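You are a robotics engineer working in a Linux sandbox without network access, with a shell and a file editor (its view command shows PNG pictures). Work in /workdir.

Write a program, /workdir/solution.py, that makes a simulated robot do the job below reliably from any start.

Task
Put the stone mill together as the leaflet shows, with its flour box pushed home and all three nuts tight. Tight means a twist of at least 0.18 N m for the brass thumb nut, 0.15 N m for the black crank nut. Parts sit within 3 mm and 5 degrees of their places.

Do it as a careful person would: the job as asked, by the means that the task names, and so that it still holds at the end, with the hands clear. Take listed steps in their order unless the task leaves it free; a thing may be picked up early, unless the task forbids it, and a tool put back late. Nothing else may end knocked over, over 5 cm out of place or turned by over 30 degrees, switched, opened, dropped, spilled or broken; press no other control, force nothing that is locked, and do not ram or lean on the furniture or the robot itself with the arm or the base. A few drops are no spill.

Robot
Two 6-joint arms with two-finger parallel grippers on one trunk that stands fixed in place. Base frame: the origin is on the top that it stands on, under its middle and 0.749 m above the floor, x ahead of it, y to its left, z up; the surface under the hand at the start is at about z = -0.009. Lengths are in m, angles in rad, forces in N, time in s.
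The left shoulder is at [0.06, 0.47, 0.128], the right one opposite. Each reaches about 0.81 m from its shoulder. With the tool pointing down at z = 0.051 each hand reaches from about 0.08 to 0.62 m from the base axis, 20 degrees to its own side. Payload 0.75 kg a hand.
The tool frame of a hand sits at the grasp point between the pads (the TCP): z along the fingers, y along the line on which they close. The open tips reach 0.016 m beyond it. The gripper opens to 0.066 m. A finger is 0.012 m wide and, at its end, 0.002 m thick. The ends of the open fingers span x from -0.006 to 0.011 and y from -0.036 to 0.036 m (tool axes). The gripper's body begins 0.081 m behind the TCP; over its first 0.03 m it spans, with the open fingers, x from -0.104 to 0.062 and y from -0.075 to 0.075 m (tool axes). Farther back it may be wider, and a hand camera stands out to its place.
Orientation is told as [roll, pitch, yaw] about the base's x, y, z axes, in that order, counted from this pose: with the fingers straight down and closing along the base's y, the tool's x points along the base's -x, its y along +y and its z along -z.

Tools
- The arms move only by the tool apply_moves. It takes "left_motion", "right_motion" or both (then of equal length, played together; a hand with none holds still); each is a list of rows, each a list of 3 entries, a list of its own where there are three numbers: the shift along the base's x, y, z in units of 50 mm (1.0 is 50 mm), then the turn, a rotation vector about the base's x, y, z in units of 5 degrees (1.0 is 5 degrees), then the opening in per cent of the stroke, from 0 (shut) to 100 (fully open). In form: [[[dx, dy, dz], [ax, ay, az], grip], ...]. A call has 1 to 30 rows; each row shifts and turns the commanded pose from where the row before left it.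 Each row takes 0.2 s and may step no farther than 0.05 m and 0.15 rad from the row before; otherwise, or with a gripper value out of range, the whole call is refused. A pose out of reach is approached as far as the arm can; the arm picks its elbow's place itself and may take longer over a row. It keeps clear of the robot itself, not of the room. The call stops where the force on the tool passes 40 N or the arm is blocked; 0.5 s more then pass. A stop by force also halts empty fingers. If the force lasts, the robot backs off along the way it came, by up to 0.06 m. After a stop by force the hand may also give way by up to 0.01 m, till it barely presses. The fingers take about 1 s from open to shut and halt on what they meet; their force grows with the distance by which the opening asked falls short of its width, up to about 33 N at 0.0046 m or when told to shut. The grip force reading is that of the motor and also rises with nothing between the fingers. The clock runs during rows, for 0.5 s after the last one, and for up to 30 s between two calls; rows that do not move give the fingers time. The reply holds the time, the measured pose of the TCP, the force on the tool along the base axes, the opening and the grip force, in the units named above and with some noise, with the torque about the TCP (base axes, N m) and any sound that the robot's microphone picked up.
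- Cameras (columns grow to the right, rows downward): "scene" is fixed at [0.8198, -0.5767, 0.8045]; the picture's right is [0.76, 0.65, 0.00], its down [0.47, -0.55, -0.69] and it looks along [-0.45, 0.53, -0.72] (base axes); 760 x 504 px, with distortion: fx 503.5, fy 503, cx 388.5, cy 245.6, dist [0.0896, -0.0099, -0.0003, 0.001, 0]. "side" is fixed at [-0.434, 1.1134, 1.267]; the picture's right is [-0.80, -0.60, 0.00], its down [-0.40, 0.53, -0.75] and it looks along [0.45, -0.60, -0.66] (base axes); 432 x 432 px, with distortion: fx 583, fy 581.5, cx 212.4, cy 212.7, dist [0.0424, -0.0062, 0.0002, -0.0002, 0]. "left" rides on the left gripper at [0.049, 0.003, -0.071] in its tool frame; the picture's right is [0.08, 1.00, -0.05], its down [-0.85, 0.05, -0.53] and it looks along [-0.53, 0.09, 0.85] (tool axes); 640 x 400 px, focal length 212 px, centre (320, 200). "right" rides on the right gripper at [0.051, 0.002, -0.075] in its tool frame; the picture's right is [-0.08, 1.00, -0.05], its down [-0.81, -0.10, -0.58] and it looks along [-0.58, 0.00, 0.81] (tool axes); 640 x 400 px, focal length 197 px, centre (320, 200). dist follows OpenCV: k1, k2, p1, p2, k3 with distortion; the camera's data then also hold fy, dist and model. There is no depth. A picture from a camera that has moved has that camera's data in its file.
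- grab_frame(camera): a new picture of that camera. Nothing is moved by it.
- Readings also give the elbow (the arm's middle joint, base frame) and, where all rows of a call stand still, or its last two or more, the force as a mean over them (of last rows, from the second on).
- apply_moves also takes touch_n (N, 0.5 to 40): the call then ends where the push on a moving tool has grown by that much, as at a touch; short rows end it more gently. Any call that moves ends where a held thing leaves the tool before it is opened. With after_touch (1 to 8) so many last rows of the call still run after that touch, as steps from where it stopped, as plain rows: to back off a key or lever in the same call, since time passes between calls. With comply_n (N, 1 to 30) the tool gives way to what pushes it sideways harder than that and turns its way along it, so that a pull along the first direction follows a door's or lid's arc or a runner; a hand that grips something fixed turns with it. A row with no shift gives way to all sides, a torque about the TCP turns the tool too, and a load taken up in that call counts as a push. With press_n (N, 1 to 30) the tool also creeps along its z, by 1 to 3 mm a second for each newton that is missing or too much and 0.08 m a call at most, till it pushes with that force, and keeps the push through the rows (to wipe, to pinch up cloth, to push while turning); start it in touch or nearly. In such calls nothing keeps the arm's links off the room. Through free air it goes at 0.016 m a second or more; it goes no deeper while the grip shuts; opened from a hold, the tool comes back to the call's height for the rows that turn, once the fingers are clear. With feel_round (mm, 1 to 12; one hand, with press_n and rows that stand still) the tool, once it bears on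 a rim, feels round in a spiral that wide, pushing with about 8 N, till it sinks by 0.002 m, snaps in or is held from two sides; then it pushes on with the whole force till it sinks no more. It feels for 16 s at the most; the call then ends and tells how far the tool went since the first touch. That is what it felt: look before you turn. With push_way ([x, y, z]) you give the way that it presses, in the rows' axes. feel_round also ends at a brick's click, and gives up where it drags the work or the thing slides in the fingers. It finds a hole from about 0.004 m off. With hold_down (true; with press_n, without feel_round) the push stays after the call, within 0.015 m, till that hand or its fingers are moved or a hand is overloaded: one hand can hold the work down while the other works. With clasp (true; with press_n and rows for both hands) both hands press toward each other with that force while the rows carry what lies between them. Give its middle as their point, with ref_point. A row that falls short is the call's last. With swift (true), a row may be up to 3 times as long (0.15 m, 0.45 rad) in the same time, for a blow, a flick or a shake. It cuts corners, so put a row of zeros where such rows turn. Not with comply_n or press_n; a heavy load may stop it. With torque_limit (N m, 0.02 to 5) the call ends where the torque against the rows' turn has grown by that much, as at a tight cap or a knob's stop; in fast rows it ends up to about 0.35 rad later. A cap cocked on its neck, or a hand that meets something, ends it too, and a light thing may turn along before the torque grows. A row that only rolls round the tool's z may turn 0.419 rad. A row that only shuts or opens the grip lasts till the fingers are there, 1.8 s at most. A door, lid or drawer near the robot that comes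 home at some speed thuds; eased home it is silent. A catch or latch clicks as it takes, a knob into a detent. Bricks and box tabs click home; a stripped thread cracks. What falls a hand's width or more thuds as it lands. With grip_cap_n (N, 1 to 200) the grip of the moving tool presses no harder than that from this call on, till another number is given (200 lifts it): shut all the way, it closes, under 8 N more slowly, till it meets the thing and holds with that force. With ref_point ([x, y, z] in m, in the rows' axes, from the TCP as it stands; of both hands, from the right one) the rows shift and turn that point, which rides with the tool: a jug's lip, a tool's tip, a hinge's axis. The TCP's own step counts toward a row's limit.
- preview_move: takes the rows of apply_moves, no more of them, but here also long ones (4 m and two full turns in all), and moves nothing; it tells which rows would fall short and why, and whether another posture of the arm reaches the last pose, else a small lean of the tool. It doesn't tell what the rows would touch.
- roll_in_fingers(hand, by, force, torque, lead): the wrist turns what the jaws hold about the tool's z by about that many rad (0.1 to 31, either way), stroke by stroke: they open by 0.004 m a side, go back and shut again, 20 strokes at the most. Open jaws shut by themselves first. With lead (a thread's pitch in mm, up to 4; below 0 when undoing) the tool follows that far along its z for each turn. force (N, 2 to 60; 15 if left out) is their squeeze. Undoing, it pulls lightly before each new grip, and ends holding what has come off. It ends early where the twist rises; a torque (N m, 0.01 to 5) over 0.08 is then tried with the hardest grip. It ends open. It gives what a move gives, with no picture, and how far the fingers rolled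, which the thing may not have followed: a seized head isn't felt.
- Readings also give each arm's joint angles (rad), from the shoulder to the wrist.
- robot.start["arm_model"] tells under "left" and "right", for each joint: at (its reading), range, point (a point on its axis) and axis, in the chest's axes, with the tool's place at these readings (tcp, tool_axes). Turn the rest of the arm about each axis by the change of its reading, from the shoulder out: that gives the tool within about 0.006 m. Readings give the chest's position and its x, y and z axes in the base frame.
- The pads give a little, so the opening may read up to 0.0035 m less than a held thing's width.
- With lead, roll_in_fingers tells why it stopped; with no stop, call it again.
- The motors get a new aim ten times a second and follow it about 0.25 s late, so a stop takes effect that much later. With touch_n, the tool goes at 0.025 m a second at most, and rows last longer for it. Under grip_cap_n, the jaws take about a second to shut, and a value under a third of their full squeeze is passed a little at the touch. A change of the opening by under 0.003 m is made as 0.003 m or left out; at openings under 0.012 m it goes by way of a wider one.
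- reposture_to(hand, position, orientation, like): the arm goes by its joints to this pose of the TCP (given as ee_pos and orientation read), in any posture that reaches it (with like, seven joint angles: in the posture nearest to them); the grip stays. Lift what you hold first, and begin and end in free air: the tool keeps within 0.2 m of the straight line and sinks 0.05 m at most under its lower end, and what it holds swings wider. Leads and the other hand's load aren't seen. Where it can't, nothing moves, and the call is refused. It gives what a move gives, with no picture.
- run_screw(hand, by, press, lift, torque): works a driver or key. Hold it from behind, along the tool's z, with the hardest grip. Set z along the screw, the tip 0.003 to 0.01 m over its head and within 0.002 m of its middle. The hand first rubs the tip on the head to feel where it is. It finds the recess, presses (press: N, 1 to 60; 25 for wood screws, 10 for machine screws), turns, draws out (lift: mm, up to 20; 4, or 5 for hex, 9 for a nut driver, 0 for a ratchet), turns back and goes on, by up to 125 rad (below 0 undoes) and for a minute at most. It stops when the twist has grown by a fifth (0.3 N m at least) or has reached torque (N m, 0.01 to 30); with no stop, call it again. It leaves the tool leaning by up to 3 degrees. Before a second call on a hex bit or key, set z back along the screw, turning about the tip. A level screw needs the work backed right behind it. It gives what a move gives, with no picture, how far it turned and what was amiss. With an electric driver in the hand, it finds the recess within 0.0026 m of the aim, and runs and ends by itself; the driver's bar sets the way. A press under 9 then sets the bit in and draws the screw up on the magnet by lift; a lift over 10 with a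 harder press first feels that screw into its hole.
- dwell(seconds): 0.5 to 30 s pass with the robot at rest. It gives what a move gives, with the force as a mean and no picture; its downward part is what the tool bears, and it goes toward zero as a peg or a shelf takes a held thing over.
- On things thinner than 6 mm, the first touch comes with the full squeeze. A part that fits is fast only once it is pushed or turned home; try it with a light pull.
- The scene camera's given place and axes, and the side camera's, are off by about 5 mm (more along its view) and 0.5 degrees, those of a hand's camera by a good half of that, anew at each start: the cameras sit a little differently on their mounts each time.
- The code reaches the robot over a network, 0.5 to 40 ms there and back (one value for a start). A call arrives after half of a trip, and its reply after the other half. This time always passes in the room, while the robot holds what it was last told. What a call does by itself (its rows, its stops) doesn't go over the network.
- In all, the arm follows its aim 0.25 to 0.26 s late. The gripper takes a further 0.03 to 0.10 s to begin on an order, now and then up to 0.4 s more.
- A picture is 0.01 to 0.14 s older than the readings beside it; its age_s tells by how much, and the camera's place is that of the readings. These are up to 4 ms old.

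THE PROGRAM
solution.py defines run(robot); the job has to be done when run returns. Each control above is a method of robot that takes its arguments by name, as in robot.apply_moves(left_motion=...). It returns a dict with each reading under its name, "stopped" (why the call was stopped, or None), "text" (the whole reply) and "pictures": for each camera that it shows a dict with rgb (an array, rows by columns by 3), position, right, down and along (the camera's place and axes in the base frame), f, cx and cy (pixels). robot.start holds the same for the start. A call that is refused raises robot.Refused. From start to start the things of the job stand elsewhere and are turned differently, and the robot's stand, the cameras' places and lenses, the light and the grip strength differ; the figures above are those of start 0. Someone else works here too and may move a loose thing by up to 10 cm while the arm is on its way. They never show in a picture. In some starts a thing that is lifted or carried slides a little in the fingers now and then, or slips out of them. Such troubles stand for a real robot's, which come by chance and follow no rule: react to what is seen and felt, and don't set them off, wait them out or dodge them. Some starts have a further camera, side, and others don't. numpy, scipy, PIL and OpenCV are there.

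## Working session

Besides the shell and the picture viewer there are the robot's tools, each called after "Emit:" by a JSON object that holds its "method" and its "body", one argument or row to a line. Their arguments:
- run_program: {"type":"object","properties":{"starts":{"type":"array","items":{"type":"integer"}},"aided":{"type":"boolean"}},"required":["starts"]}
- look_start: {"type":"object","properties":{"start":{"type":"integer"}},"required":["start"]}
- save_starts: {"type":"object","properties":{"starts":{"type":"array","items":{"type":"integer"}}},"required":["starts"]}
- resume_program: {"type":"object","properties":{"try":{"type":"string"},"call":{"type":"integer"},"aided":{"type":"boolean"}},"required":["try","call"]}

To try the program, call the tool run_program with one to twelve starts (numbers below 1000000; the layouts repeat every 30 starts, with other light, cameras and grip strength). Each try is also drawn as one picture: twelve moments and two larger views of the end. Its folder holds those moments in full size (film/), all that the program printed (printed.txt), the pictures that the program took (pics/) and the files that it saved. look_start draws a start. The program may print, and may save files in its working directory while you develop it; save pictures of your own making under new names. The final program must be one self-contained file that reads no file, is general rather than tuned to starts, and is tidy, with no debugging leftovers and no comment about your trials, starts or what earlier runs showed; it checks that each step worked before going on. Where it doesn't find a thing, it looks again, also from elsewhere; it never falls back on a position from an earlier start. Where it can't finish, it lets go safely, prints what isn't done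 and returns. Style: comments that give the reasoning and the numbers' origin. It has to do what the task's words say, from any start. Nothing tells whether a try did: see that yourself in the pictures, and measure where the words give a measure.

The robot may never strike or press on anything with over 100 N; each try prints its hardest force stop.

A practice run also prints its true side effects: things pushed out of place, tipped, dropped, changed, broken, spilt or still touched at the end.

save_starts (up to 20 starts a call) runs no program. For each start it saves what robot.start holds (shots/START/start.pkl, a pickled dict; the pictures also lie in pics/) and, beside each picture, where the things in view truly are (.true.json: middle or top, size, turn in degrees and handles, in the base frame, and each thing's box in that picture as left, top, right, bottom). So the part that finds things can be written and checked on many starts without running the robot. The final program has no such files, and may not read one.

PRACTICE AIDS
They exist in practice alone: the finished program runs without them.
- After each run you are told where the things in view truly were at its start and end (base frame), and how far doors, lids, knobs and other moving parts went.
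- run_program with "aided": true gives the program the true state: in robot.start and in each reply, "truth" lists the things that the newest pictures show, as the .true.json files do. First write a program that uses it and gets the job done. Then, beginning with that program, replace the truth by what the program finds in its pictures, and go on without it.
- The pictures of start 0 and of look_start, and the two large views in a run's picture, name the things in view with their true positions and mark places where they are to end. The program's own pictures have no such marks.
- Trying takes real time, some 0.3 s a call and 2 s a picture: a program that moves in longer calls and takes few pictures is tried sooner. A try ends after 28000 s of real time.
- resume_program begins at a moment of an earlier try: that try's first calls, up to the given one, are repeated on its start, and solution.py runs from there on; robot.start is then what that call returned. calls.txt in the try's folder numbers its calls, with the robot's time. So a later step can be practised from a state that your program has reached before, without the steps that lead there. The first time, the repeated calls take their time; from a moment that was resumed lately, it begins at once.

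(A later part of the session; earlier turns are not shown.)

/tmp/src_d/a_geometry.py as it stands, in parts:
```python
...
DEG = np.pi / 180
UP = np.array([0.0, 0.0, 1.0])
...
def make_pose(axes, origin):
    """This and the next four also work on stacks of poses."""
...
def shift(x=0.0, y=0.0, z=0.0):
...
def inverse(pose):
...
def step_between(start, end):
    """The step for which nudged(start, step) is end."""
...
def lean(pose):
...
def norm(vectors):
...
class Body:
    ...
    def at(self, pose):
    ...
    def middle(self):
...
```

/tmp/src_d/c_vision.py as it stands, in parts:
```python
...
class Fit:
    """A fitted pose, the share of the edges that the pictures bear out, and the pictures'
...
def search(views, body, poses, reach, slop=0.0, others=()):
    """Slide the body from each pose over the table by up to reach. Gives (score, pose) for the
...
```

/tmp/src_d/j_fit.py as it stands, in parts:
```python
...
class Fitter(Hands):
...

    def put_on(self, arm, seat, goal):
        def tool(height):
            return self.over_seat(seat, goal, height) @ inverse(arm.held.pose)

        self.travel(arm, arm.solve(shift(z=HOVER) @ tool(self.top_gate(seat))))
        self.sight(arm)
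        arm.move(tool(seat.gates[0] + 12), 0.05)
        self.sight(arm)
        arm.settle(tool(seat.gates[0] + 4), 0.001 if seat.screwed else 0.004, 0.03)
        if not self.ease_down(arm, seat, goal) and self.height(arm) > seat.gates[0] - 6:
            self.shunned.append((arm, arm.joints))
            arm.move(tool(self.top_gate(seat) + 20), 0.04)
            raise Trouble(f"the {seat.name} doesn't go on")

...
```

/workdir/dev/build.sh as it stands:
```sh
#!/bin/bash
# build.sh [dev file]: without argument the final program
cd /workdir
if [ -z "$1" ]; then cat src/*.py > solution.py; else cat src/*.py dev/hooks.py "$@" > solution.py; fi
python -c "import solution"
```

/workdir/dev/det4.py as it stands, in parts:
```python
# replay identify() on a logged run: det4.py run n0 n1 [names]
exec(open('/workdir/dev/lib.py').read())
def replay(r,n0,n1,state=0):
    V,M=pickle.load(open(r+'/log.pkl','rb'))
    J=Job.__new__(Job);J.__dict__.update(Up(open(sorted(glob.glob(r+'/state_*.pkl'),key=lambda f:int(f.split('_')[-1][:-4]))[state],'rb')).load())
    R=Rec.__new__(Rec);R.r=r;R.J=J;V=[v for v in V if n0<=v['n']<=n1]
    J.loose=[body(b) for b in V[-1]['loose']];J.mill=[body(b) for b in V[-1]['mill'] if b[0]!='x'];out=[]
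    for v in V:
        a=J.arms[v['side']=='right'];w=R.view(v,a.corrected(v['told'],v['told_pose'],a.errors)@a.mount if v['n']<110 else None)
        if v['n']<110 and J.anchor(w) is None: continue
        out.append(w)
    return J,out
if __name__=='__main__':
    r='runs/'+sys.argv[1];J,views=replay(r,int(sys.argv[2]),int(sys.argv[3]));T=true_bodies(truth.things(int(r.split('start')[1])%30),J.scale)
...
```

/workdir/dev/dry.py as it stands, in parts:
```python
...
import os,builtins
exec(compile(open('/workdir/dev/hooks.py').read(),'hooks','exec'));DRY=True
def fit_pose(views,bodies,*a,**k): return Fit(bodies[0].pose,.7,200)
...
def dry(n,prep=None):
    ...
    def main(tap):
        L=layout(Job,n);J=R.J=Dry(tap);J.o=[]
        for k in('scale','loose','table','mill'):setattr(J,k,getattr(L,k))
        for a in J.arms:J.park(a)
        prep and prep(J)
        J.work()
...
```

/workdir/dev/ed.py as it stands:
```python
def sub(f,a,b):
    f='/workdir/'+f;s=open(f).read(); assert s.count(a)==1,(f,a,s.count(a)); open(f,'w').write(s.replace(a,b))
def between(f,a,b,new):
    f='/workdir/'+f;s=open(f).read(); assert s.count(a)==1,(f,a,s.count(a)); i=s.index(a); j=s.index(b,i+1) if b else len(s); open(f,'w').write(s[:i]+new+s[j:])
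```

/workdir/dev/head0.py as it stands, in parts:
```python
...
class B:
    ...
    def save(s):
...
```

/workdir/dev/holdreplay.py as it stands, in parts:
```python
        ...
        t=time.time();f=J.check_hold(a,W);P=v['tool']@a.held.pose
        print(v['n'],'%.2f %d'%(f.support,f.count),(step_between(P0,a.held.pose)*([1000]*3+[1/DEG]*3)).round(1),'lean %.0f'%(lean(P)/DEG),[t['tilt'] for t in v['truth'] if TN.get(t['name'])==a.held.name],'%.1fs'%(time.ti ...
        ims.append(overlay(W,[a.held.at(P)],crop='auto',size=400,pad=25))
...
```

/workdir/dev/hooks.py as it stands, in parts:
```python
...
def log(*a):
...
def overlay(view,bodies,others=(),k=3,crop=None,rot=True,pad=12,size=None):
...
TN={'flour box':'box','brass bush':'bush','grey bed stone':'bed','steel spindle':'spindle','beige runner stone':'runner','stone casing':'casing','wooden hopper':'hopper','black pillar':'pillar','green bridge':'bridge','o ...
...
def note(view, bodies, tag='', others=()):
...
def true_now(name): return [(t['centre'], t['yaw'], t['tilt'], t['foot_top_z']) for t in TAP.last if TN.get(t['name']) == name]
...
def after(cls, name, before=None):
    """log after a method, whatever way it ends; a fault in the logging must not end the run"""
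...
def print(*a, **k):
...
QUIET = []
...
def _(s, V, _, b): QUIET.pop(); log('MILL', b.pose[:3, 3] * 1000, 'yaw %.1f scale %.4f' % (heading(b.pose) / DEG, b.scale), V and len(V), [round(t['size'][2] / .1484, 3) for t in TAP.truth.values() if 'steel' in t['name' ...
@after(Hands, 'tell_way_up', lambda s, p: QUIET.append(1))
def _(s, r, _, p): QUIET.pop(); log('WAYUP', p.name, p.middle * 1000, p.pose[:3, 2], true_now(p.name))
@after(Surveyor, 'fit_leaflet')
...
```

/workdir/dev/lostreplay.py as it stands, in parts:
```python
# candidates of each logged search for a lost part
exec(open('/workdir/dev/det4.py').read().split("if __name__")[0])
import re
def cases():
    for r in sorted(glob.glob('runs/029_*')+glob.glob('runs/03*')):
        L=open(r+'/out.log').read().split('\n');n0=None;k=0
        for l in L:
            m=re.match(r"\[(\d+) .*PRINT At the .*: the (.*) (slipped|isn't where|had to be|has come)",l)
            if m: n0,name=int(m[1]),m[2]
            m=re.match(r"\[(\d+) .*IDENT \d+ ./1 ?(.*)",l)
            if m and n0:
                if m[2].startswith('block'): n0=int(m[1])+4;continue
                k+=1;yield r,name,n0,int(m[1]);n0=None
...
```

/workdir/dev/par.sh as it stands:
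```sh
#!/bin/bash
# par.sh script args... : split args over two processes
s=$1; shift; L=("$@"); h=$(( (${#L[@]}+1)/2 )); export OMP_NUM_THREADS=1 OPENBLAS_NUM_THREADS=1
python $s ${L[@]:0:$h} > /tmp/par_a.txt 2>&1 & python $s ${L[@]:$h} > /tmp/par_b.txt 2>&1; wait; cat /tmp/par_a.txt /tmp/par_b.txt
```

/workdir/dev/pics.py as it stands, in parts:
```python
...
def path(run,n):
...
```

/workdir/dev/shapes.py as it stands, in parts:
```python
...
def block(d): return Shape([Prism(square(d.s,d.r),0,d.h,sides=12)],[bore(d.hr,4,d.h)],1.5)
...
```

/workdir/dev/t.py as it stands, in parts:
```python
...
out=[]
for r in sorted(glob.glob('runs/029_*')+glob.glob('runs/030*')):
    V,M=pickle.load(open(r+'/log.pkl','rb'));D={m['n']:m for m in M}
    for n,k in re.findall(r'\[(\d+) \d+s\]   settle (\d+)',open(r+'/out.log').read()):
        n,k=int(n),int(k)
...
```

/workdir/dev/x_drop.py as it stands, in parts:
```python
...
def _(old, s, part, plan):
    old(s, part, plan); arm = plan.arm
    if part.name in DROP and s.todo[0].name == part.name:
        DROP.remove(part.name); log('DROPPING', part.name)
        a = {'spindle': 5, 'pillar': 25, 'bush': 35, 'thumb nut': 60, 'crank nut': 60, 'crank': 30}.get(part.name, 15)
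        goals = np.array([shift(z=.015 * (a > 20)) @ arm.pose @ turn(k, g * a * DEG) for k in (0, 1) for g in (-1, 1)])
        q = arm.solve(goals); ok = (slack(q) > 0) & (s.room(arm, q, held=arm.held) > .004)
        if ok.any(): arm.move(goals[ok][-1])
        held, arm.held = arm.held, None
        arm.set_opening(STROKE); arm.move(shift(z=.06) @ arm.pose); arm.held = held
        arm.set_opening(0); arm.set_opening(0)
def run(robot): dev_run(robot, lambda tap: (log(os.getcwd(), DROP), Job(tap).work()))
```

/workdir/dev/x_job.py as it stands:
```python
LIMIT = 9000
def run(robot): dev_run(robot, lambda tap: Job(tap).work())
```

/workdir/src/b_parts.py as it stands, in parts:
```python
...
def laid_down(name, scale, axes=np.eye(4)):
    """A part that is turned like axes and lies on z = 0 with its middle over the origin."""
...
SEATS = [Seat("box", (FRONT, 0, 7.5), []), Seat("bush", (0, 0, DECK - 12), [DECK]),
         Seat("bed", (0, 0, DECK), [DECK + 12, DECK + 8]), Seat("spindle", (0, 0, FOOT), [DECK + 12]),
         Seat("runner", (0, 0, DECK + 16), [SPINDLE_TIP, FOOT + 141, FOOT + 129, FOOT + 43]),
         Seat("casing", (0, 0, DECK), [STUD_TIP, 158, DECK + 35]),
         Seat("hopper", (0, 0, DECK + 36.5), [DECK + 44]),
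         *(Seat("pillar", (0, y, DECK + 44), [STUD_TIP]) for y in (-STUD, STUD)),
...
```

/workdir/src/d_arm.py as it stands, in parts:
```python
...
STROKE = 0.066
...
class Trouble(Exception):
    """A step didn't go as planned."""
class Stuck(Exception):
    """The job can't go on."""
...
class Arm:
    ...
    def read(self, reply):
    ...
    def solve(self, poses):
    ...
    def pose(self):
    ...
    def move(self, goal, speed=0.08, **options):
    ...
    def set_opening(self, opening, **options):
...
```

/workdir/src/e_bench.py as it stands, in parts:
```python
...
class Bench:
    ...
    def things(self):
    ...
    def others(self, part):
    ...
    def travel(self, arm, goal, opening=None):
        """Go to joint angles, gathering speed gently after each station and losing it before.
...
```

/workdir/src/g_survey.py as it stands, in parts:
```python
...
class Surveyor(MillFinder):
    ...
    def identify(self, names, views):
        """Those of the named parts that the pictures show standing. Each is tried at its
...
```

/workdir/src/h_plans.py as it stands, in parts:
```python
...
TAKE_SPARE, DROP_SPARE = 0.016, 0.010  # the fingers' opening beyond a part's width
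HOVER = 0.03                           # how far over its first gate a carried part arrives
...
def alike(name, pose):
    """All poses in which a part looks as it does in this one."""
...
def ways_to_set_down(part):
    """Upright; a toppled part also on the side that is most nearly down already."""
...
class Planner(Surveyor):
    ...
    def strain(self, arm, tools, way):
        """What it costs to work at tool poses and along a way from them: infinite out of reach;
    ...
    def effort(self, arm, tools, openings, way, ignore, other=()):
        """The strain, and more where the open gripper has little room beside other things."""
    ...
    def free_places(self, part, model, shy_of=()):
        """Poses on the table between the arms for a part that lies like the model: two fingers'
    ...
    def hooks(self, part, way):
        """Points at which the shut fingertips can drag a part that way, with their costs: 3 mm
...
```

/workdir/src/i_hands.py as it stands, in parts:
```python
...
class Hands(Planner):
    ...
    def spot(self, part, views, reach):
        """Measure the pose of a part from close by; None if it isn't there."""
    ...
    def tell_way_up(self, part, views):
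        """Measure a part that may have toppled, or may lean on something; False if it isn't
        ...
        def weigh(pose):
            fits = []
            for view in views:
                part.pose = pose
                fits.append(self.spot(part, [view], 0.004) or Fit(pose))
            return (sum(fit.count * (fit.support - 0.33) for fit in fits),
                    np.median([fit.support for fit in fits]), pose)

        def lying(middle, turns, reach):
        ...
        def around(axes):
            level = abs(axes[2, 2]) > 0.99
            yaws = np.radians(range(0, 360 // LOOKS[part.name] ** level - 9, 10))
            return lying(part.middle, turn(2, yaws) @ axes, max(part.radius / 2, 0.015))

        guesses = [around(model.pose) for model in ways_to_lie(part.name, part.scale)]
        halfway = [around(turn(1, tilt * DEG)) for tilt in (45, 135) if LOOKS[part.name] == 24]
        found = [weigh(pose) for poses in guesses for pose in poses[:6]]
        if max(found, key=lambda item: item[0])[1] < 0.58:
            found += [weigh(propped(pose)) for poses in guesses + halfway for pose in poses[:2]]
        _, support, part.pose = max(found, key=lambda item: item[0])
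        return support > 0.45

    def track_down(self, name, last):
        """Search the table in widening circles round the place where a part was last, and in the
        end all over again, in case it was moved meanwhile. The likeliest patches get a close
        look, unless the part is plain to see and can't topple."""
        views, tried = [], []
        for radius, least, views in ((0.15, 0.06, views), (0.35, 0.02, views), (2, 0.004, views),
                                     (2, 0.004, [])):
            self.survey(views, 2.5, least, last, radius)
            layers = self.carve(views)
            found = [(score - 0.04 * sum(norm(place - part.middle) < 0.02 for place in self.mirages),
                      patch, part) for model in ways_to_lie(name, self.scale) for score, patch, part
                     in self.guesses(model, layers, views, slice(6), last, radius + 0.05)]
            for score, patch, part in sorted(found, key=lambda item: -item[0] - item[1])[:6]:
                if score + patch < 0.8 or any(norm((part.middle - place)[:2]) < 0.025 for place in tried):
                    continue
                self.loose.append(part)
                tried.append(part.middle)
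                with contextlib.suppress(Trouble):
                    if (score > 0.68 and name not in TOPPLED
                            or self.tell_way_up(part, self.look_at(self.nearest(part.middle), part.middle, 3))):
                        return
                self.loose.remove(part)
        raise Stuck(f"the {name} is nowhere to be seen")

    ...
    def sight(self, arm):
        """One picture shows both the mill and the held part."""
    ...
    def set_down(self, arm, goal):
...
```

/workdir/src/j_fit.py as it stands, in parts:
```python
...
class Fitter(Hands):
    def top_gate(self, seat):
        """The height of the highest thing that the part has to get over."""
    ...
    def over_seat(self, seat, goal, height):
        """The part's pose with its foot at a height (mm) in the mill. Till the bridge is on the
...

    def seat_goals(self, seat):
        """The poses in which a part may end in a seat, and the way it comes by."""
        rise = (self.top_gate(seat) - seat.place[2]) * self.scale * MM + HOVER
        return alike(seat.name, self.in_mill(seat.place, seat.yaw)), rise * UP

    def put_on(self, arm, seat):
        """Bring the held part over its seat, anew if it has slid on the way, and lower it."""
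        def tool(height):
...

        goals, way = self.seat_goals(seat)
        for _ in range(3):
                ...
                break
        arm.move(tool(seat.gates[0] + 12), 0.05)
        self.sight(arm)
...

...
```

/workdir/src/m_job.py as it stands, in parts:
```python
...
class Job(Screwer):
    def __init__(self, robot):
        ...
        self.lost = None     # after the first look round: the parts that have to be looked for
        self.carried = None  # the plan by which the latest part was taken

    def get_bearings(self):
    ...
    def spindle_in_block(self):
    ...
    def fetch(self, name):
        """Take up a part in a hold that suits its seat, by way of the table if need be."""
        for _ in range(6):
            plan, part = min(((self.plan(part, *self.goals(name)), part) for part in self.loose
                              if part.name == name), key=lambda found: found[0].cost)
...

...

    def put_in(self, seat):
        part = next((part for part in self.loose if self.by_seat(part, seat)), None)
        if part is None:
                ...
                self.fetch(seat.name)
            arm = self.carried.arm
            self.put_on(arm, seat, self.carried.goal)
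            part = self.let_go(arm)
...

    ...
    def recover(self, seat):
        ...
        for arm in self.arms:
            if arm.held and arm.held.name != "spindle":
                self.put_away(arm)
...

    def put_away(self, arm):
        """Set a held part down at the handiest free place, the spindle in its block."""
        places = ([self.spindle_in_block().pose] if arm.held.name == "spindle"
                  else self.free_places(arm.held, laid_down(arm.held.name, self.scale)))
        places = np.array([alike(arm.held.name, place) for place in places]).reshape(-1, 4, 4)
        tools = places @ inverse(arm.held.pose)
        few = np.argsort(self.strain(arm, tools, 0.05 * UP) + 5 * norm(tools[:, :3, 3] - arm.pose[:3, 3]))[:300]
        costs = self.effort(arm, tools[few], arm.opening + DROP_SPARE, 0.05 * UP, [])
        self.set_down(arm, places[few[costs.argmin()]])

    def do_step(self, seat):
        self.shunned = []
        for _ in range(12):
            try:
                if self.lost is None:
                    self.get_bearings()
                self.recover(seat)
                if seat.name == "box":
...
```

```bash
cd /workdir && cat > /tmp/e.py <<'E'
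import sys;sys.path.insert(0,'/workdir/dev')
from ed import *
between('src/j_fit.py','    def seat_goals(self, seat):','        arm.move(tool(seat.gates[0] + 12), 0.05)','''    def put_on(self, arm, seat, goal):
        """Lower the held part from over its seat."""
        def tool(height):
            return self.over_seat(seat, goal, height) @ inverse(arm.held.pose)

''')
sub('src/m_job.py','''        self.carried = None  # the plan by which the latest part was taken
''','''        self.carried = None  # the plan for the part that is on the way to its seat
''')
sub('src/m_job.py','''by way of the table if need be."""
''','''by way of the table if need be."""
        self.carried = None
''')
sub('src/m_job.py','''    def put_in(self, seat):
''','''    def bring_over(self, seat):
        """Carry the held part over its seat. If it has turned in the fingers, the arm needs
        another way to hold it there."""
        def turned():
            return norm(step_between(inverse(plan.grasp), arm.held.pose)[3:]) > 8 * DEG

        plan, arm = self.carried, self.carried.arm
        goals, way = self.goals(seat.name)
        for _ in range(3):
            if turned():
                plan.grasp = inverse(arm.held.pose)
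                costs = self.effort(arm, goals @ plan.grasp, plan.width + DROP_SPARE, way, [])
                plan.goal = goals[costs.argmin()]
                if not np.isfinite(costs.min()):
                    self.carried = None
                    raise Trouble(f"the {seat.name} has turned too far in the fingers")
            above = shift(z=HOVER) @ self.over_seat(seat, plan.goal, self.top_gate(seat))
            self.travel(arm, arm.solve(above @ inverse(arm.held.pose)))
            self.sight(arm)
            if not turned():
                break

    def put_in(self, seat):
''')
sub('src/m_job.py','''            arm = self.carried.arm
            self.put_on(''','''            self.bring_over(seat)
            arm = self.carried.arm
            self.put_on(''')
sub('src/m_job.py','''            if arm.held and arm.held.name != "spindle":''','''            if arm.held and not (arm.held.name == "spindle" and self.carried):''')
between('src/m_job.py','    def put_away(self, arm):','    def do_step','''    def put_away(self, arm):
        """Set a held part down at the handiest free place, the spindle in its block. If the hold
        doesn't allow that, it is lowered to the table as it hangs."""
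        part = arm.held.at(arm.pose @ arm.held.pose)
        hanging = laid_down(part.name, part.scale, make_pose(part.pose[:3, :3], np.zeros(3)))
        choices = [self.free_places(part, model) for model in ways_to_set_down(part) + [hanging]]
        for places in [[self.spindle_in_block().pose]] * (part.name == "spindle") + choices:
            places = np.reshape([alike(part.name, place) for place in places], (-1, 4, 4))
            tools = places @ inverse(arm.held.pose)
            costs = self.strain(arm, tools, 0.05 * UP) + 5 * norm(tools[:, :3, 3] - arm.pose[:3, 3])
            few = np.argsort(costs)[:300]
            costs = self.effort(arm, tools[few], arm.opening + DROP_SPARE, 0.05 * UP, [])
            if np.isfinite(costs).any():
                return self.set_down(arm, places[few[costs.argmin()]])
        raise Stuck(f"there is no place for the {part.name}")

''')
sub('src/m_job.py','''            with contextlib.suppress(Trouble):
                if arm.held:''','''            with contextlib.suppress(Trouble, Stuck):
                if arm.held:''')
# hooks
sub('dev/hooks.py','''@after(Hands, 'tell_way_up', lambda s, p: QUIET.append(1))
def _(s, r, _, p): QUIET.pop(); log('WAYUP', p.name, p.middle * 1000, p.pose[:3, 2], true_now(p.name))''','''@after(Hands, 'tell_way_up', lambda s, *a: QUIET.append(1))
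def _(s, r, _, p, V): QUIET.pop(); log('WAYUP', r, p.name, p.middle * 1000, p.pose[:3, 2], true_now(p.name)); [note(v, [p], 'way') for v in V]
@after(Hands, 'track_down')
def _(s, r, _, name, last): log('TRACKED', name, last * 1000, s.loose[-1].name, s.loose[-1].middle * 1000, true_now(name))''')
between('dev/x_drop.py','        held, arm.held = arm.held, None','def run','''        held, arm.held = arm.held, None
        arm.set_opening(STROKE)
        with contextlib.suppress(Trouble): arm.move(shift(z=.03) @ arm.pose); arm.move(shift(z=.03) @ arm.pose)
        arm.held = held
        arm.set_opening(0); arm.set_opening(0)
''')
E
python /tmp/e.py && cat > dev/wayreplay.py <<'E'
# replay the close looks at lost parts
exec(open('/workdir/dev/det4.py').read().split("if __name__")[0])
import re,inspect
src=open('/workdir/src/i_hands.py').read().replace('return support > 0.45','return support,len(found),_');exec(src)
for r in sorted(glob.glob('runs/029_*')+glob.glob('runs/03*')):
    if r[-3:] not in sys.argv: continue
    for n,name in re.findall(r'\[(\d+) \d+s\] WAYUP (?:True |False )?([a-z ]+) \[',open(r+'/out.log').read()):
        n=int(n);V,_=pickle.load(open(r+'/log.pkl','rb'));V=[v for v in V if v['n']<=n][-3:]
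        J,views=replay(r,V[0]['n'],n);J.__class__=Hands
        p=min([b for b in J.loose if b.name==name],key=lambda b:norm(b.middle-views[0].eye));t=time.time();res=J.tell_way_up(p,views)
        T=[(round(1000*norm(p.middle[:2]-t['centre'][:2])),t['tilt']) for t in V[-1]['truth'] if TN.get(t['name'])==name]
        print(r[-3:],n,name,'sup %.2f n %d ev %.0f'%res,'lean %.0f'%(lean(p.pose)/DEG),min(T,default=None),'%.0fs'%(time.time()-t),flush=True)
E
dev/par.sh dev/wayreplay.py 180 181 182 183 185 188 190 193 217 219 231 226 197 199 200 203 222 224 232 221 216 214 225 228 2>&1 | cut -c1-230
```

```text
180 383 bush sup 0.54 n 16 ev 80 lean 91 (4, 90) 20s
217 450 spindle sup 0.34 n 24 ev 3 lean 109 (317, 105) 30s
217 503 spindle sup 0.42 n 24 ev 38 lean 107 (325, 105) 28s
219 786 thumb nut sup 0.86 n 8 ev 168 lean 0 (5, 0) 6s
219 941 thumb nut sup 0.71 n 8 ev 193 lean 180 (4, 180) 5s
219 1158 crank sup 0.75 n 18 ev 556 lean 0 (8, 0) 19s
219 1251 crank nut sup 0.57 n 16 ev 133 lean 180 (2, 180) 21s
226 370 bush sup 0.63 n 8 ev 94 lean 90 (2, 90) 5s
226 830 thumb nut sup 0.73 n 8 ev 183 lean 180 (3, 180) 5s
226 1274 crank nut sup 0.61 n 8 ev 146 lean 180 (3, 180) 6s
199 981 thumb nut sup 0.00 n 16 ev 30 lean 90 (893, 180) 18s
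199 1015 thumb nut sup 0.00 n 16 ev 26 lean 85 (896, 180) 19s
199 1049 thumb nut sup 0.00 n 16 ev 30 lean 90 (888, 180) 14s
199 1083 thumb nut sup 0.00 n 16 ev 31 lean 86 (893, 180) 17s
199 1116 thumb nut sup 0.00 n 16 ev 31 lean 90 (889, 180) 17s
199 1150 thumb nut sup 0.00 n 16 ev 30 lean 90 (889, 180) 13s
199 1182 thumb nut sup 0.00 n 16 ev 30 lean 90 (893, 180) 15s
199 1216 thumb nut sup 0.00 n 16 ev 32 lean 90 (887, 180) 18s
199 1248 thumb nut sup 0.00 n 16 ev 29 lean 90 (891, 180) 17s
199 1282 thumb nut sup 0.00 n 16 ev 27 lean 87 (938, 180) 14s
199 1315 thumb nut sup 0.00 n 16 ev 29 lean 86 (900, 180) 14s
203 351 bush sup 0.61 n 8 ev 95 lean 90 (2, 90) 4s
221 443 spindle sup 0.59 n 18 ev 156 lean 90 (18, 90) 14s
221 586 spindle sup 0.00 n 24 ev 4 lean 90 (660, 90) 26s
221 647 spindle sup 0.45 n 24 ev 54 lean 104 (748, 90) 26s
221 709 spindle sup 0.49 n 24 ev 103 lean 90 (753, 90) 30s
Traceback (most recent call last):
  File "/workdir/dev/wayreplay.py", line 9, in <module>
    J,views=replay(r,V[0]['n'],n);J.__class__=Hands
            ~~~~~~^^^^^^^^^^^^^^^
  File "<string>", line 9, in replay
  File "<string>", line 138, in view
  File "<string>", line 128, in logged_view
  File "<string>", line 101, in load_pic
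ValueError: 772 is not in list
```

```bash
cd /workdir && grep -h "  spot .* sup" runs/029_start*/out.log runs/030_start*/out.log | python -c "
import sys,re,numpy as np,collections
D=collections.defaultdict(list)
for l in sys.stdin:
    m=re.search(r'spot (.*) sup (\S+)',l);D[m[1]].append(float(m[2]))
for k,v in D.items(): print(k,len(v),np.percentile(v,[0,10,50,90]).round(2))"; cat /tmp/par_b.txt | tail -3; sed -i 's/^        J,views=replay(r,V\[0\]\[.n.\],n);J.__class__=Hands/        try: J,views=replay(r,V[0]["n"],n);J.__class__=Hands\n        except ValueError: continue/' dev/wayreplay.py; dev/par.sh dev/wayreplay.py 222 224 2>&1 | cut -c1-200
```

```text
thumb nut 75 [0.58 0.63 0.74 0.86]
box 122 [0.5  0.65 0.73 0.8 ]
bush 74 [0.52 0.58 0.67 0.74]
bed 78 [0.48 0.62 0.69 0.74]
spindle 61 [0.56 0.61 0.7  0.75]
runner 61 [0.53 0.59 0.72 0.78]
casing 50 [0.66 0.74 0.79 0.85]
hopper 36 [0.67 0.72 0.8  0.86]
pillar 74 [0.63 0.65 0.74 0.81]
bridge 36 [0.62 0.66 0.72 0.8 ]
crank 54 [0.61 0.64 0.71 0.89]
crank nut 32 [0.43 0.53 0.71 0.79]
  File "<string>", line 128, in logged_view
  File "<string>", line 101, in load_pic
ValueError: 772 is not in list
222 381 bush sup 0.72 n 8 ev 126 lean 180 (73, 1) 6s
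222 741 pillar sup 0.70 n 7 ev 197 lean 0 (4, 0) 6s
222 1115 thumb nut sup 0.00 n 16 ev 25 lean 90 (882, 90) 18s
222 1146 thumb nut sup 0.67 n 8 ev 68 lean 90 (649, 0) 5s
222 1175 thumb nut sup 0.56 n 16 ev 61 lean 90 (622, 0) 18s
222 1259 thumb nut sup 0.71 n 8 ev 122 lean 90 (4, 90) 6s
224 206 hopper sup 0.66 n 8 ev 713 lean 0 (1, 0) 18s
224 651 hopper sup 0.83 n 8 ev 894 lean 0 (1, 0) 16s
224 943 thumb nut sup 0.75 n 8 ev 179 lean 0 (4, 0) 5s
224 1018 thumb nut sup 0.51 n 16 ev 61 lean 92 (515, 0) 22s
224 1518 thumb nut sup 0.47 n 16 ev 28 lean 26 (778, 0) 13s
224 1545 thumb nut sup 0.38 n 16 ev 27 lean 41 (650, 0) 17s
```

```bash
cd /workdir && cat > /tmp/e.py <<'E'
import sys;sys.path.insert(0,'/workdir/dev')
from ed import *
sub('src/i_hands.py','''            fits = []
            for view in views:
                part.pose = pose
                fits.append(self.spot(part, [view], 0.004) or Fit(pose))
            return (sum(fit.count * (fit.support - 0.33) for fit in fits),
                    np.median([fit.support for fit in fits]), pose)
''','''            seen = count = 0
            for view in views:
                part.pose = pose
                edges = len(view.edges(part, self.others(part))[0])
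                seen += edges * (self.spot(part, [view], 0.004) or Fit(pose)).support
                count += edges
            return seen - 0.33 * count, seen / (count + 20), pose
''')
sub('src/i_hands.py','return support > 0.45','return support > 0.47')
sub('src/i_hands.py','[1] < 0.58:','[1] < 0.55:')
sub('dev/wayreplay.py','0.45','0.47')
sub('dev/wayreplay.py',"flush=True)","flush=True)\n        if res[0]>.42 and min(T,default=[99])[0]>100: Image.fromarray(np.hstack([overlay(v,[p],J.others(p),crop='auto',size=300,pad=40) for v in views])).save('/tmp/fp_%s_%d.png'%(r[-3:],n))")
E
python /tmp/e.py; rm -f /tmp/fp_*; dev/par.sh dev/wayreplay.py 180 217 219 226 221 203 222 224 232 x 2>&1 | cut -c1-200; python dev/mont.py /tmp/fp_* -c 2 -s 0.8
```

```text
180 383 bush sup 0.51 n 16 ev 82 lean 91 (4, 90) 20s
217 450 spindle sup 0.33 n 24 ev 3 lean 109 (317, 105) 32s
217 503 spindle sup 0.24 n 24 ev -58 lean 104 (336, 105) 32s
219 786 thumb nut sup 0.80 n 8 ev 191 lean 0 (5, 0) 6s
219 941 thumb nut sup 0.66 n 8 ev 192 lean 180 (4, 180) 6s
219 1158 crank sup 0.75 n 18 ev 556 lean 0 (8, 0) 24s
219 1251 crank nut sup 0.54 n 16 ev 130 lean 180 (2, 180) 28s
221 443 spindle sup 0.56 n 18 ev 157 lean 90 (18, 90) 17s
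221 586 spindle sup 0.21 n 24 ev -86 lean 83 (685, 90) 34s
221 647 spindle sup 0.37 n 24 ev 49 lean 90 (749, 90) 36s
221 709 spindle sup 0.39 n 24 ev 73 lean 90 (750, 90) 33s
226 370 bush sup 0.59 n 8 ev 93 lean 90 (2, 90) 6s
226 830 thumb nut sup 0.69 n 8 ev 182 lean 180 (3, 180) 7s
226 1274 crank nut sup 0.59 n 8 ev 143 lean 180 (3, 180) 7s
203 351 bush sup 0.57 n 8 ev 94 lean 90 (2, 90) 6s
222 381 bush sup 0.67 n 8 ev 127 lean 180 (73, 1) 6s
222 741 pillar sup 0.73 n 7 ev 199 lean 0 (4, 0) 6s
222 1115 thumb nut sup 0.21 n 16 ev -41 lean 121 (874, 90) 19s
222 1146 thumb nut sup 0.40 n 16 ev 29 lean 90 (652, 0) 18s
222 1175 thumb nut sup 0.29 n 16 ev -8 lean 90 (635, 0) 21s
222 1259 thumb nut sup 0.67 n 8 ev 122 lean 90 (5, 90) 6s
224 206 hopper sup 0.68 n 8 ev 704 lean 0 (1, 0) 19s
224 651 hopper sup 0.82 n 8 ev 878 lean 0 (1, 0) 23s
224 943 thumb nut sup 0.72 n 8 ev 181 lean 0 (4, 0) 6s
224 1018 thumb nut sup 0.35 n 16 ev 18 lean 70 (519, 0) 24s
224 1518 thumb nut sup 0.26 n 16 ev -17 lean 26 (778, 0) 18s
224 1545 thumb nut sup 0.26 n 16 ev -21 lean 41 (650, 0) 21s
232 542 hopper sup 0.83 n 8 ev 772 lean 0 (2, 0) 16sTraceback (most recent call last):
  File "/workdir/dev/mont.py", line 18, in <module>
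    a=a.parse_args();mont(a.files,a.o,a.c,a.s,a.r,a.k)
                     ~~~~^^^^^^^^^^^^^^^^^^^^^^^^^^^^^
  File "/workdir/dev/mont.py", line 4, in mont
    ims=[Image.open(f).convert('RGB') if isinstance(f,str) else Image.fromarray(f) for f in files]
         ~~~~~~~~~~^^^
    fp = builtins.open(filename, "rb")
FileNotFoundError: [Errno 2] No such file or directory: '/tmp/fp_*'
```

View /workdir/view/a.png

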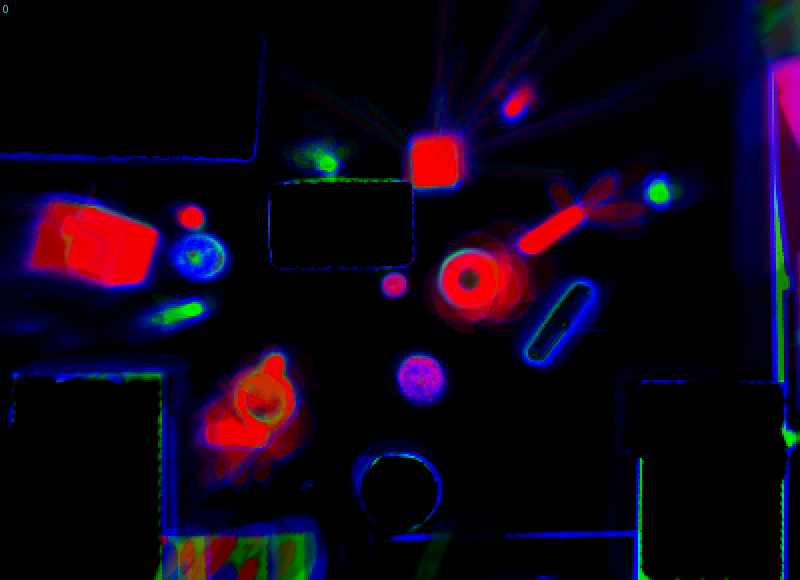

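```bash
cd /workdir && sed -i 's/return support > 0.47/return support > 0.45/' src/i_hands.py && sed -i 's/0\.47/0.45/' dev/wayreplay.py && cat > dev/idreplay.py <<'E'
# replay the first identify of logged runs
exec(open('/workdir/dev/det4.py').read().split("if __name__")[0])
import re
for a in sys.argv[1:]:
    r=sorted(glob.glob('runs/*_start'+a))[-1];n=int(re.search(r'\[(\d+) \d+s\] IDENT',open(r+'/out.log').read())[1])
    J,views=replay(r,21,n);J.mirages=[];T=truth.things(int(a)%30);t=time.time()
    V,_=pickle.load(open(r+'/log.pkl','rb'));T=[t for v in V if v['n']<=n for t in v['truth']]
    P=J.identify(["block"]+[s.name for s in SEATS if s.name!='spindle'],views)
    print(a,len(P),*['%s:%.0f'%(p.name,1000*min([norm(p.middle[:2]-t['centre'][:2]) for t in T if TN.get(t['name'])==p.name])) for p in P],'%.0fs'%(time.time()-t),flush=True)
E
dev/par.sh dev/idreplay.py 216 222 219 224
```

```text
216 14 block:6 box:9 bush:7 bed:9 runner:3 casing:6 hopper:5 pillar:7 pillar:7 bridge:3 thumb nut:8 thumb nut:6 crank:4 crank nut:6 39s
222 14 block:5 box:5 bush:8 bed:6 runner:3 casing:7 hopper:5 pillar:6 pillar:7 bridge:6 thumb nut:5 thumb nut:6 crank:7 crank nut:5 39s
219 14 block:4 box:4 bush:4 bed:2 runner:3 casing:3 hopper:3 pillar:3 pillar:1 bridge:4 thumb nut:5 thumb nut:6 crank:6 crank nut:2 43s
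224 14 block:1 box:5 bush:2 bed:2 runner:4 casing:3 hopper:2 pillar:4 pillar:4 bridge:1 thumb nut:2 thumb nut:1 crank:2 crank nut:2 41s
```

```bash
cd /workdir && timeout 570 dev/par.sh dev/dry.py 0 4 6 7 11 12 14 15 18 19 2>&1 | cut -c1-330
```

```text
0 4s sim 36 
     CRASH ghtings[-1].measure(base, 50 if count < 3 else 20)
    ~~~~~~~~~~~~~~~~~~~~~^^^^^^^^^^^^^^^^^^^^^^^^^^^^^^^
  File "/workdir/src/f_mill.py", line 27, in measure
    self.view.blockers[0].pose, self.view.pose = tool, tool @ self.arm.mount
    ~~~~~~~~~~~~~~~~~~^^^
IndexError: list index out of range

4 4s sim 36 
     CRASH ghtings[-1].measure(base, 50 if count < 3 else 20)
    ~~~~~~~~~~~~~~~~~~~~~^^^^^^^^^^^^^^^^^^^^^^^^^^^^^^^
  File "/workdir/src/f_mill.py", line 27, in measure
    self.view.blockers[0].pose, self.view.pose = tool, tool @ self.arm.mount
    ~~~~~~~~~~~~~~~~~~^^^
IndexError: list index out of range

6 4s sim 36 
     CRASH ghtings[-1].measure(base, 50 if count < 3 else 20)
    ~~~~~~~~~~~~~~~~~~~~~^^^^^^^^^^^^^^^^^^^^^^^^^^^^^^^
  File "/workdir/src/f_mill.py", line 27, in measure
    self.view.blockers[0].pose, self.view.pose = tool, tool @ self.arm.mount
    ~~~~~~~~~~~~~~~~~~^^^
IndexError: list index out of range

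7 4s sim 36 
     CRASH ghtings[-1].measure(base, 50 if count < 3 else 20)
    ~~~~~~~~~~~~~~~~~~~~~^^^^^^^^^^^^^^^^^^^^^^^^^^^^^^^
  File "/workdir/src/f_mill.py", line 27, in measure
    self.view.blockers[0].pose, self.view.pose = tool, tool @ self.arm.mount
    ~~~~~~~~~~~~~~~~~~^^^
IndexError: list index out of range

11 4s sim 37 
     CRASH ghtings[-1].measure(base, 50 if count < 3 else 20)
    ~~~~~~~~~~~~~~~~~~~~~^^^^^^^^^^^^^^^^^^^^^^^^^^^^^^^
  File "/workdir/src/f_mill.py", line 27, in measure
    self.view.blockers[0].pose, self.view.pose = tool, tool @ self.arm.mount
    ~~~~~~~~~~~~~~~~~~^^^
IndexError: list index out of range

12 4s sim 32 
     CRASH ghtings[-1].measure(base, 50 if count < 3 else 20)
    ~~~~~~~~~~~~~~~~~~~~~^^^^^^^^^^^^^^^^^^^^^^^^^^^^^^^
  File "/workdir/src/f_mill.py", line 27, in measure
    self.view.blockers[0].pose, self.view.pose = tool, tool @ self.arm.mount
    ~~~~~~~~~~~~~~~~~~^^^
IndexError: list index out of range

14 4s sim 38 
     CRASH ghtings[-1].measure(base, 50 if count < 3 else 20)
    ~~~~~~~~~~~~~~~~~~~~~^^^^^^^^^^^^^^^^^^^^^^^^^^^^^^^
  File "/workdir/src/f_mill.py", line 27, in measure
    self.view.blockers[0].pose, self.view.pose = tool, tool @ self.arm.mount
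    ~~~~~~~~~~~~~~~~~~^^^
IndexError: list index out of range

15 3s sim 36 
     CRASH ghtings[-1].measure(base, 50 if count < 3 else 20)
    ~~~~~~~~~~~~~~~~~~~~~^^^^^^^^^^^^^^^^^^^^^^^^^^^^^^^
  File "/workdir/src/f_mill.py", line 27, in measure
    self.view.blockers[0].pose, self.view.pose = tool, tool @ self.arm.mount
    ~~~~~~~~~~~~~~~~~~^^^
IndexError: list index out of range

18 4s sim 33 
     CRASH ghtings[-1].measure(base, 50 if count < 3 else 20)
    ~~~~~~~~~~~~~~~~~~~~~^^^^^^^^^^^^^^^^^^^^^^^^^^^^^^^
  File "/workdir/src/f_mill.py", line 27, in measure
    self.view.blockers[0].pose, self.view.pose = tool, tool @ self.arm.mount
    ~~~~~~~~~~~~~~~~~~^^^
IndexError: list index out of range

19 4s sim 35 
     CRASH ghtings[-1].measure(base, 50 if count < 3 else 20)
    ~~~~~~~~~~~~~~~~~~~~~^^^^^^^^^^^^^^^^^^^^^^^^^^^^^^^
  File "/workdir/src/f_mill.py", line 27, in measure
    self.view.blockers[0].pose, self.view.pose = tool, tool @ self.arm.mount
    ~~~~~~~~~~~~~~~~~~^^^
IndexError: list index out of range
```

```bash
cd /workdir && sed -i 's/J=R.J=Dry(tap);J.o=\[\]/J=R.J=Dry(tap);J.o=[];J.lost=[]/' dev/dry.py && timeout 575 dev/par.sh dev/dry.py 0 4 6 7 11 12 14 15 18 19 21 22 2>&1 | cut -c1-330
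```

```text
0 85s sim 1740 [thuNL3.5/0 [boxL4.6/-40 !8s [busR5.0/-10 bedR4.7/40 runL5.9/40 <r a113 t30> [thuNR3.7/0 <l a293 t0> <r a113 t30> craR4.9/30 <l a135 t20>
4 79s sim 1594 [bedR4.9/0 runL4.6/40 !3s !4s <l a293 t0> [thuNR3.5/-10 <l a293 t0> <l a293 t0> <l a240 t10>
6 76s sim 1736 [pilL4.3/0 !6s [busR5.2/20 [runL5.8/0 runL4.9/40 [briR4.6/0 !3s <l a128 t30> <l a285 t0> <l a120 t20> craR4.9/40 craNR4.9/50 <l a128 t20>
7 78s sim 1691 [casL3.5/-10 !5s busL4.5/0 !2s !2s !4s briL6.6/-20 <r a300 t0> <l a293 t0> <r a300 t0> [craR6.5/20 <l a120 t20>
11 70s sim 1740 [runL4.2/0 [boxR3.8/-10 [busL4.5/-20 !6s runL5.0/40 !5s <l a113 t20> [thuNR3.8/10 <l a285 t0> <l a128 t20> <l a135 t20>
12 83s sim 1674 [casR6.5/-20 !3s [busL4.2/30 !4s [runL7.4/40 !12s runL5.5/50 !2s [casR4.9/0 [briR4.3/0 <l a285 t0> <l a285 t0> <l a285 t0> <l a278 t10>
14 88s sim 1783 [hopL2.7/-6 !6s [busL5.2/30 [bedR5.3/0 !3s !4s runL5.6/40 casL4.7/30 briR7.1/40 !3s <r a120 t30> <l a300 t0> <r a128 t30> <l a90 t30>
15 61s sim 1726 [casR2.6/0 !2s runR4.9/40 hopL4.9/-40 <r a285 t0> <r a300 t0> <r a293 t0> <l a68 t40>
18 67s sim 1662 [briL5.1/30 !4s [thuNL3.1/0 !3s [busR4.8/-10 [bedR4.7/0 runL6.3/50 <l a300 t0> <l a285 t0> <l a300 t0> [craR4.5/20 <l a293 t10>
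19 59s sim 1762 [casL3.4/0 [busL6.0/30 busL4.8/-10 bedR5.4/40 !4s runL5.5/40 casL4.6/30 pilL4.5/40 <r a120 t30> <l a300 t0> <r a135 t30> <l a90 t30>
21 62s sim 1725 [bedL4.7/10 [runL5.0/0 busL4.6/-10 !2s runL5.5/40 casR4.7/30 !2s <r a135 t20> thuNL4.7/-40 <l a300 t0> <r a135 t20> <l a105 t30>
22 77s sim 1749 [bedR4.4/0 !2s !3s [runR5.6/0 runR5.0/40 !7s !4s <r a285 t0> <l a135 t20> <r a293 t0> <l a98 t40>
```

```bash
cd /workdir && dev/build.sh dev/x_job.py && df -h . | tail -1
```

```text
/dev/vda        252G  6.2G   76G   8% /
```

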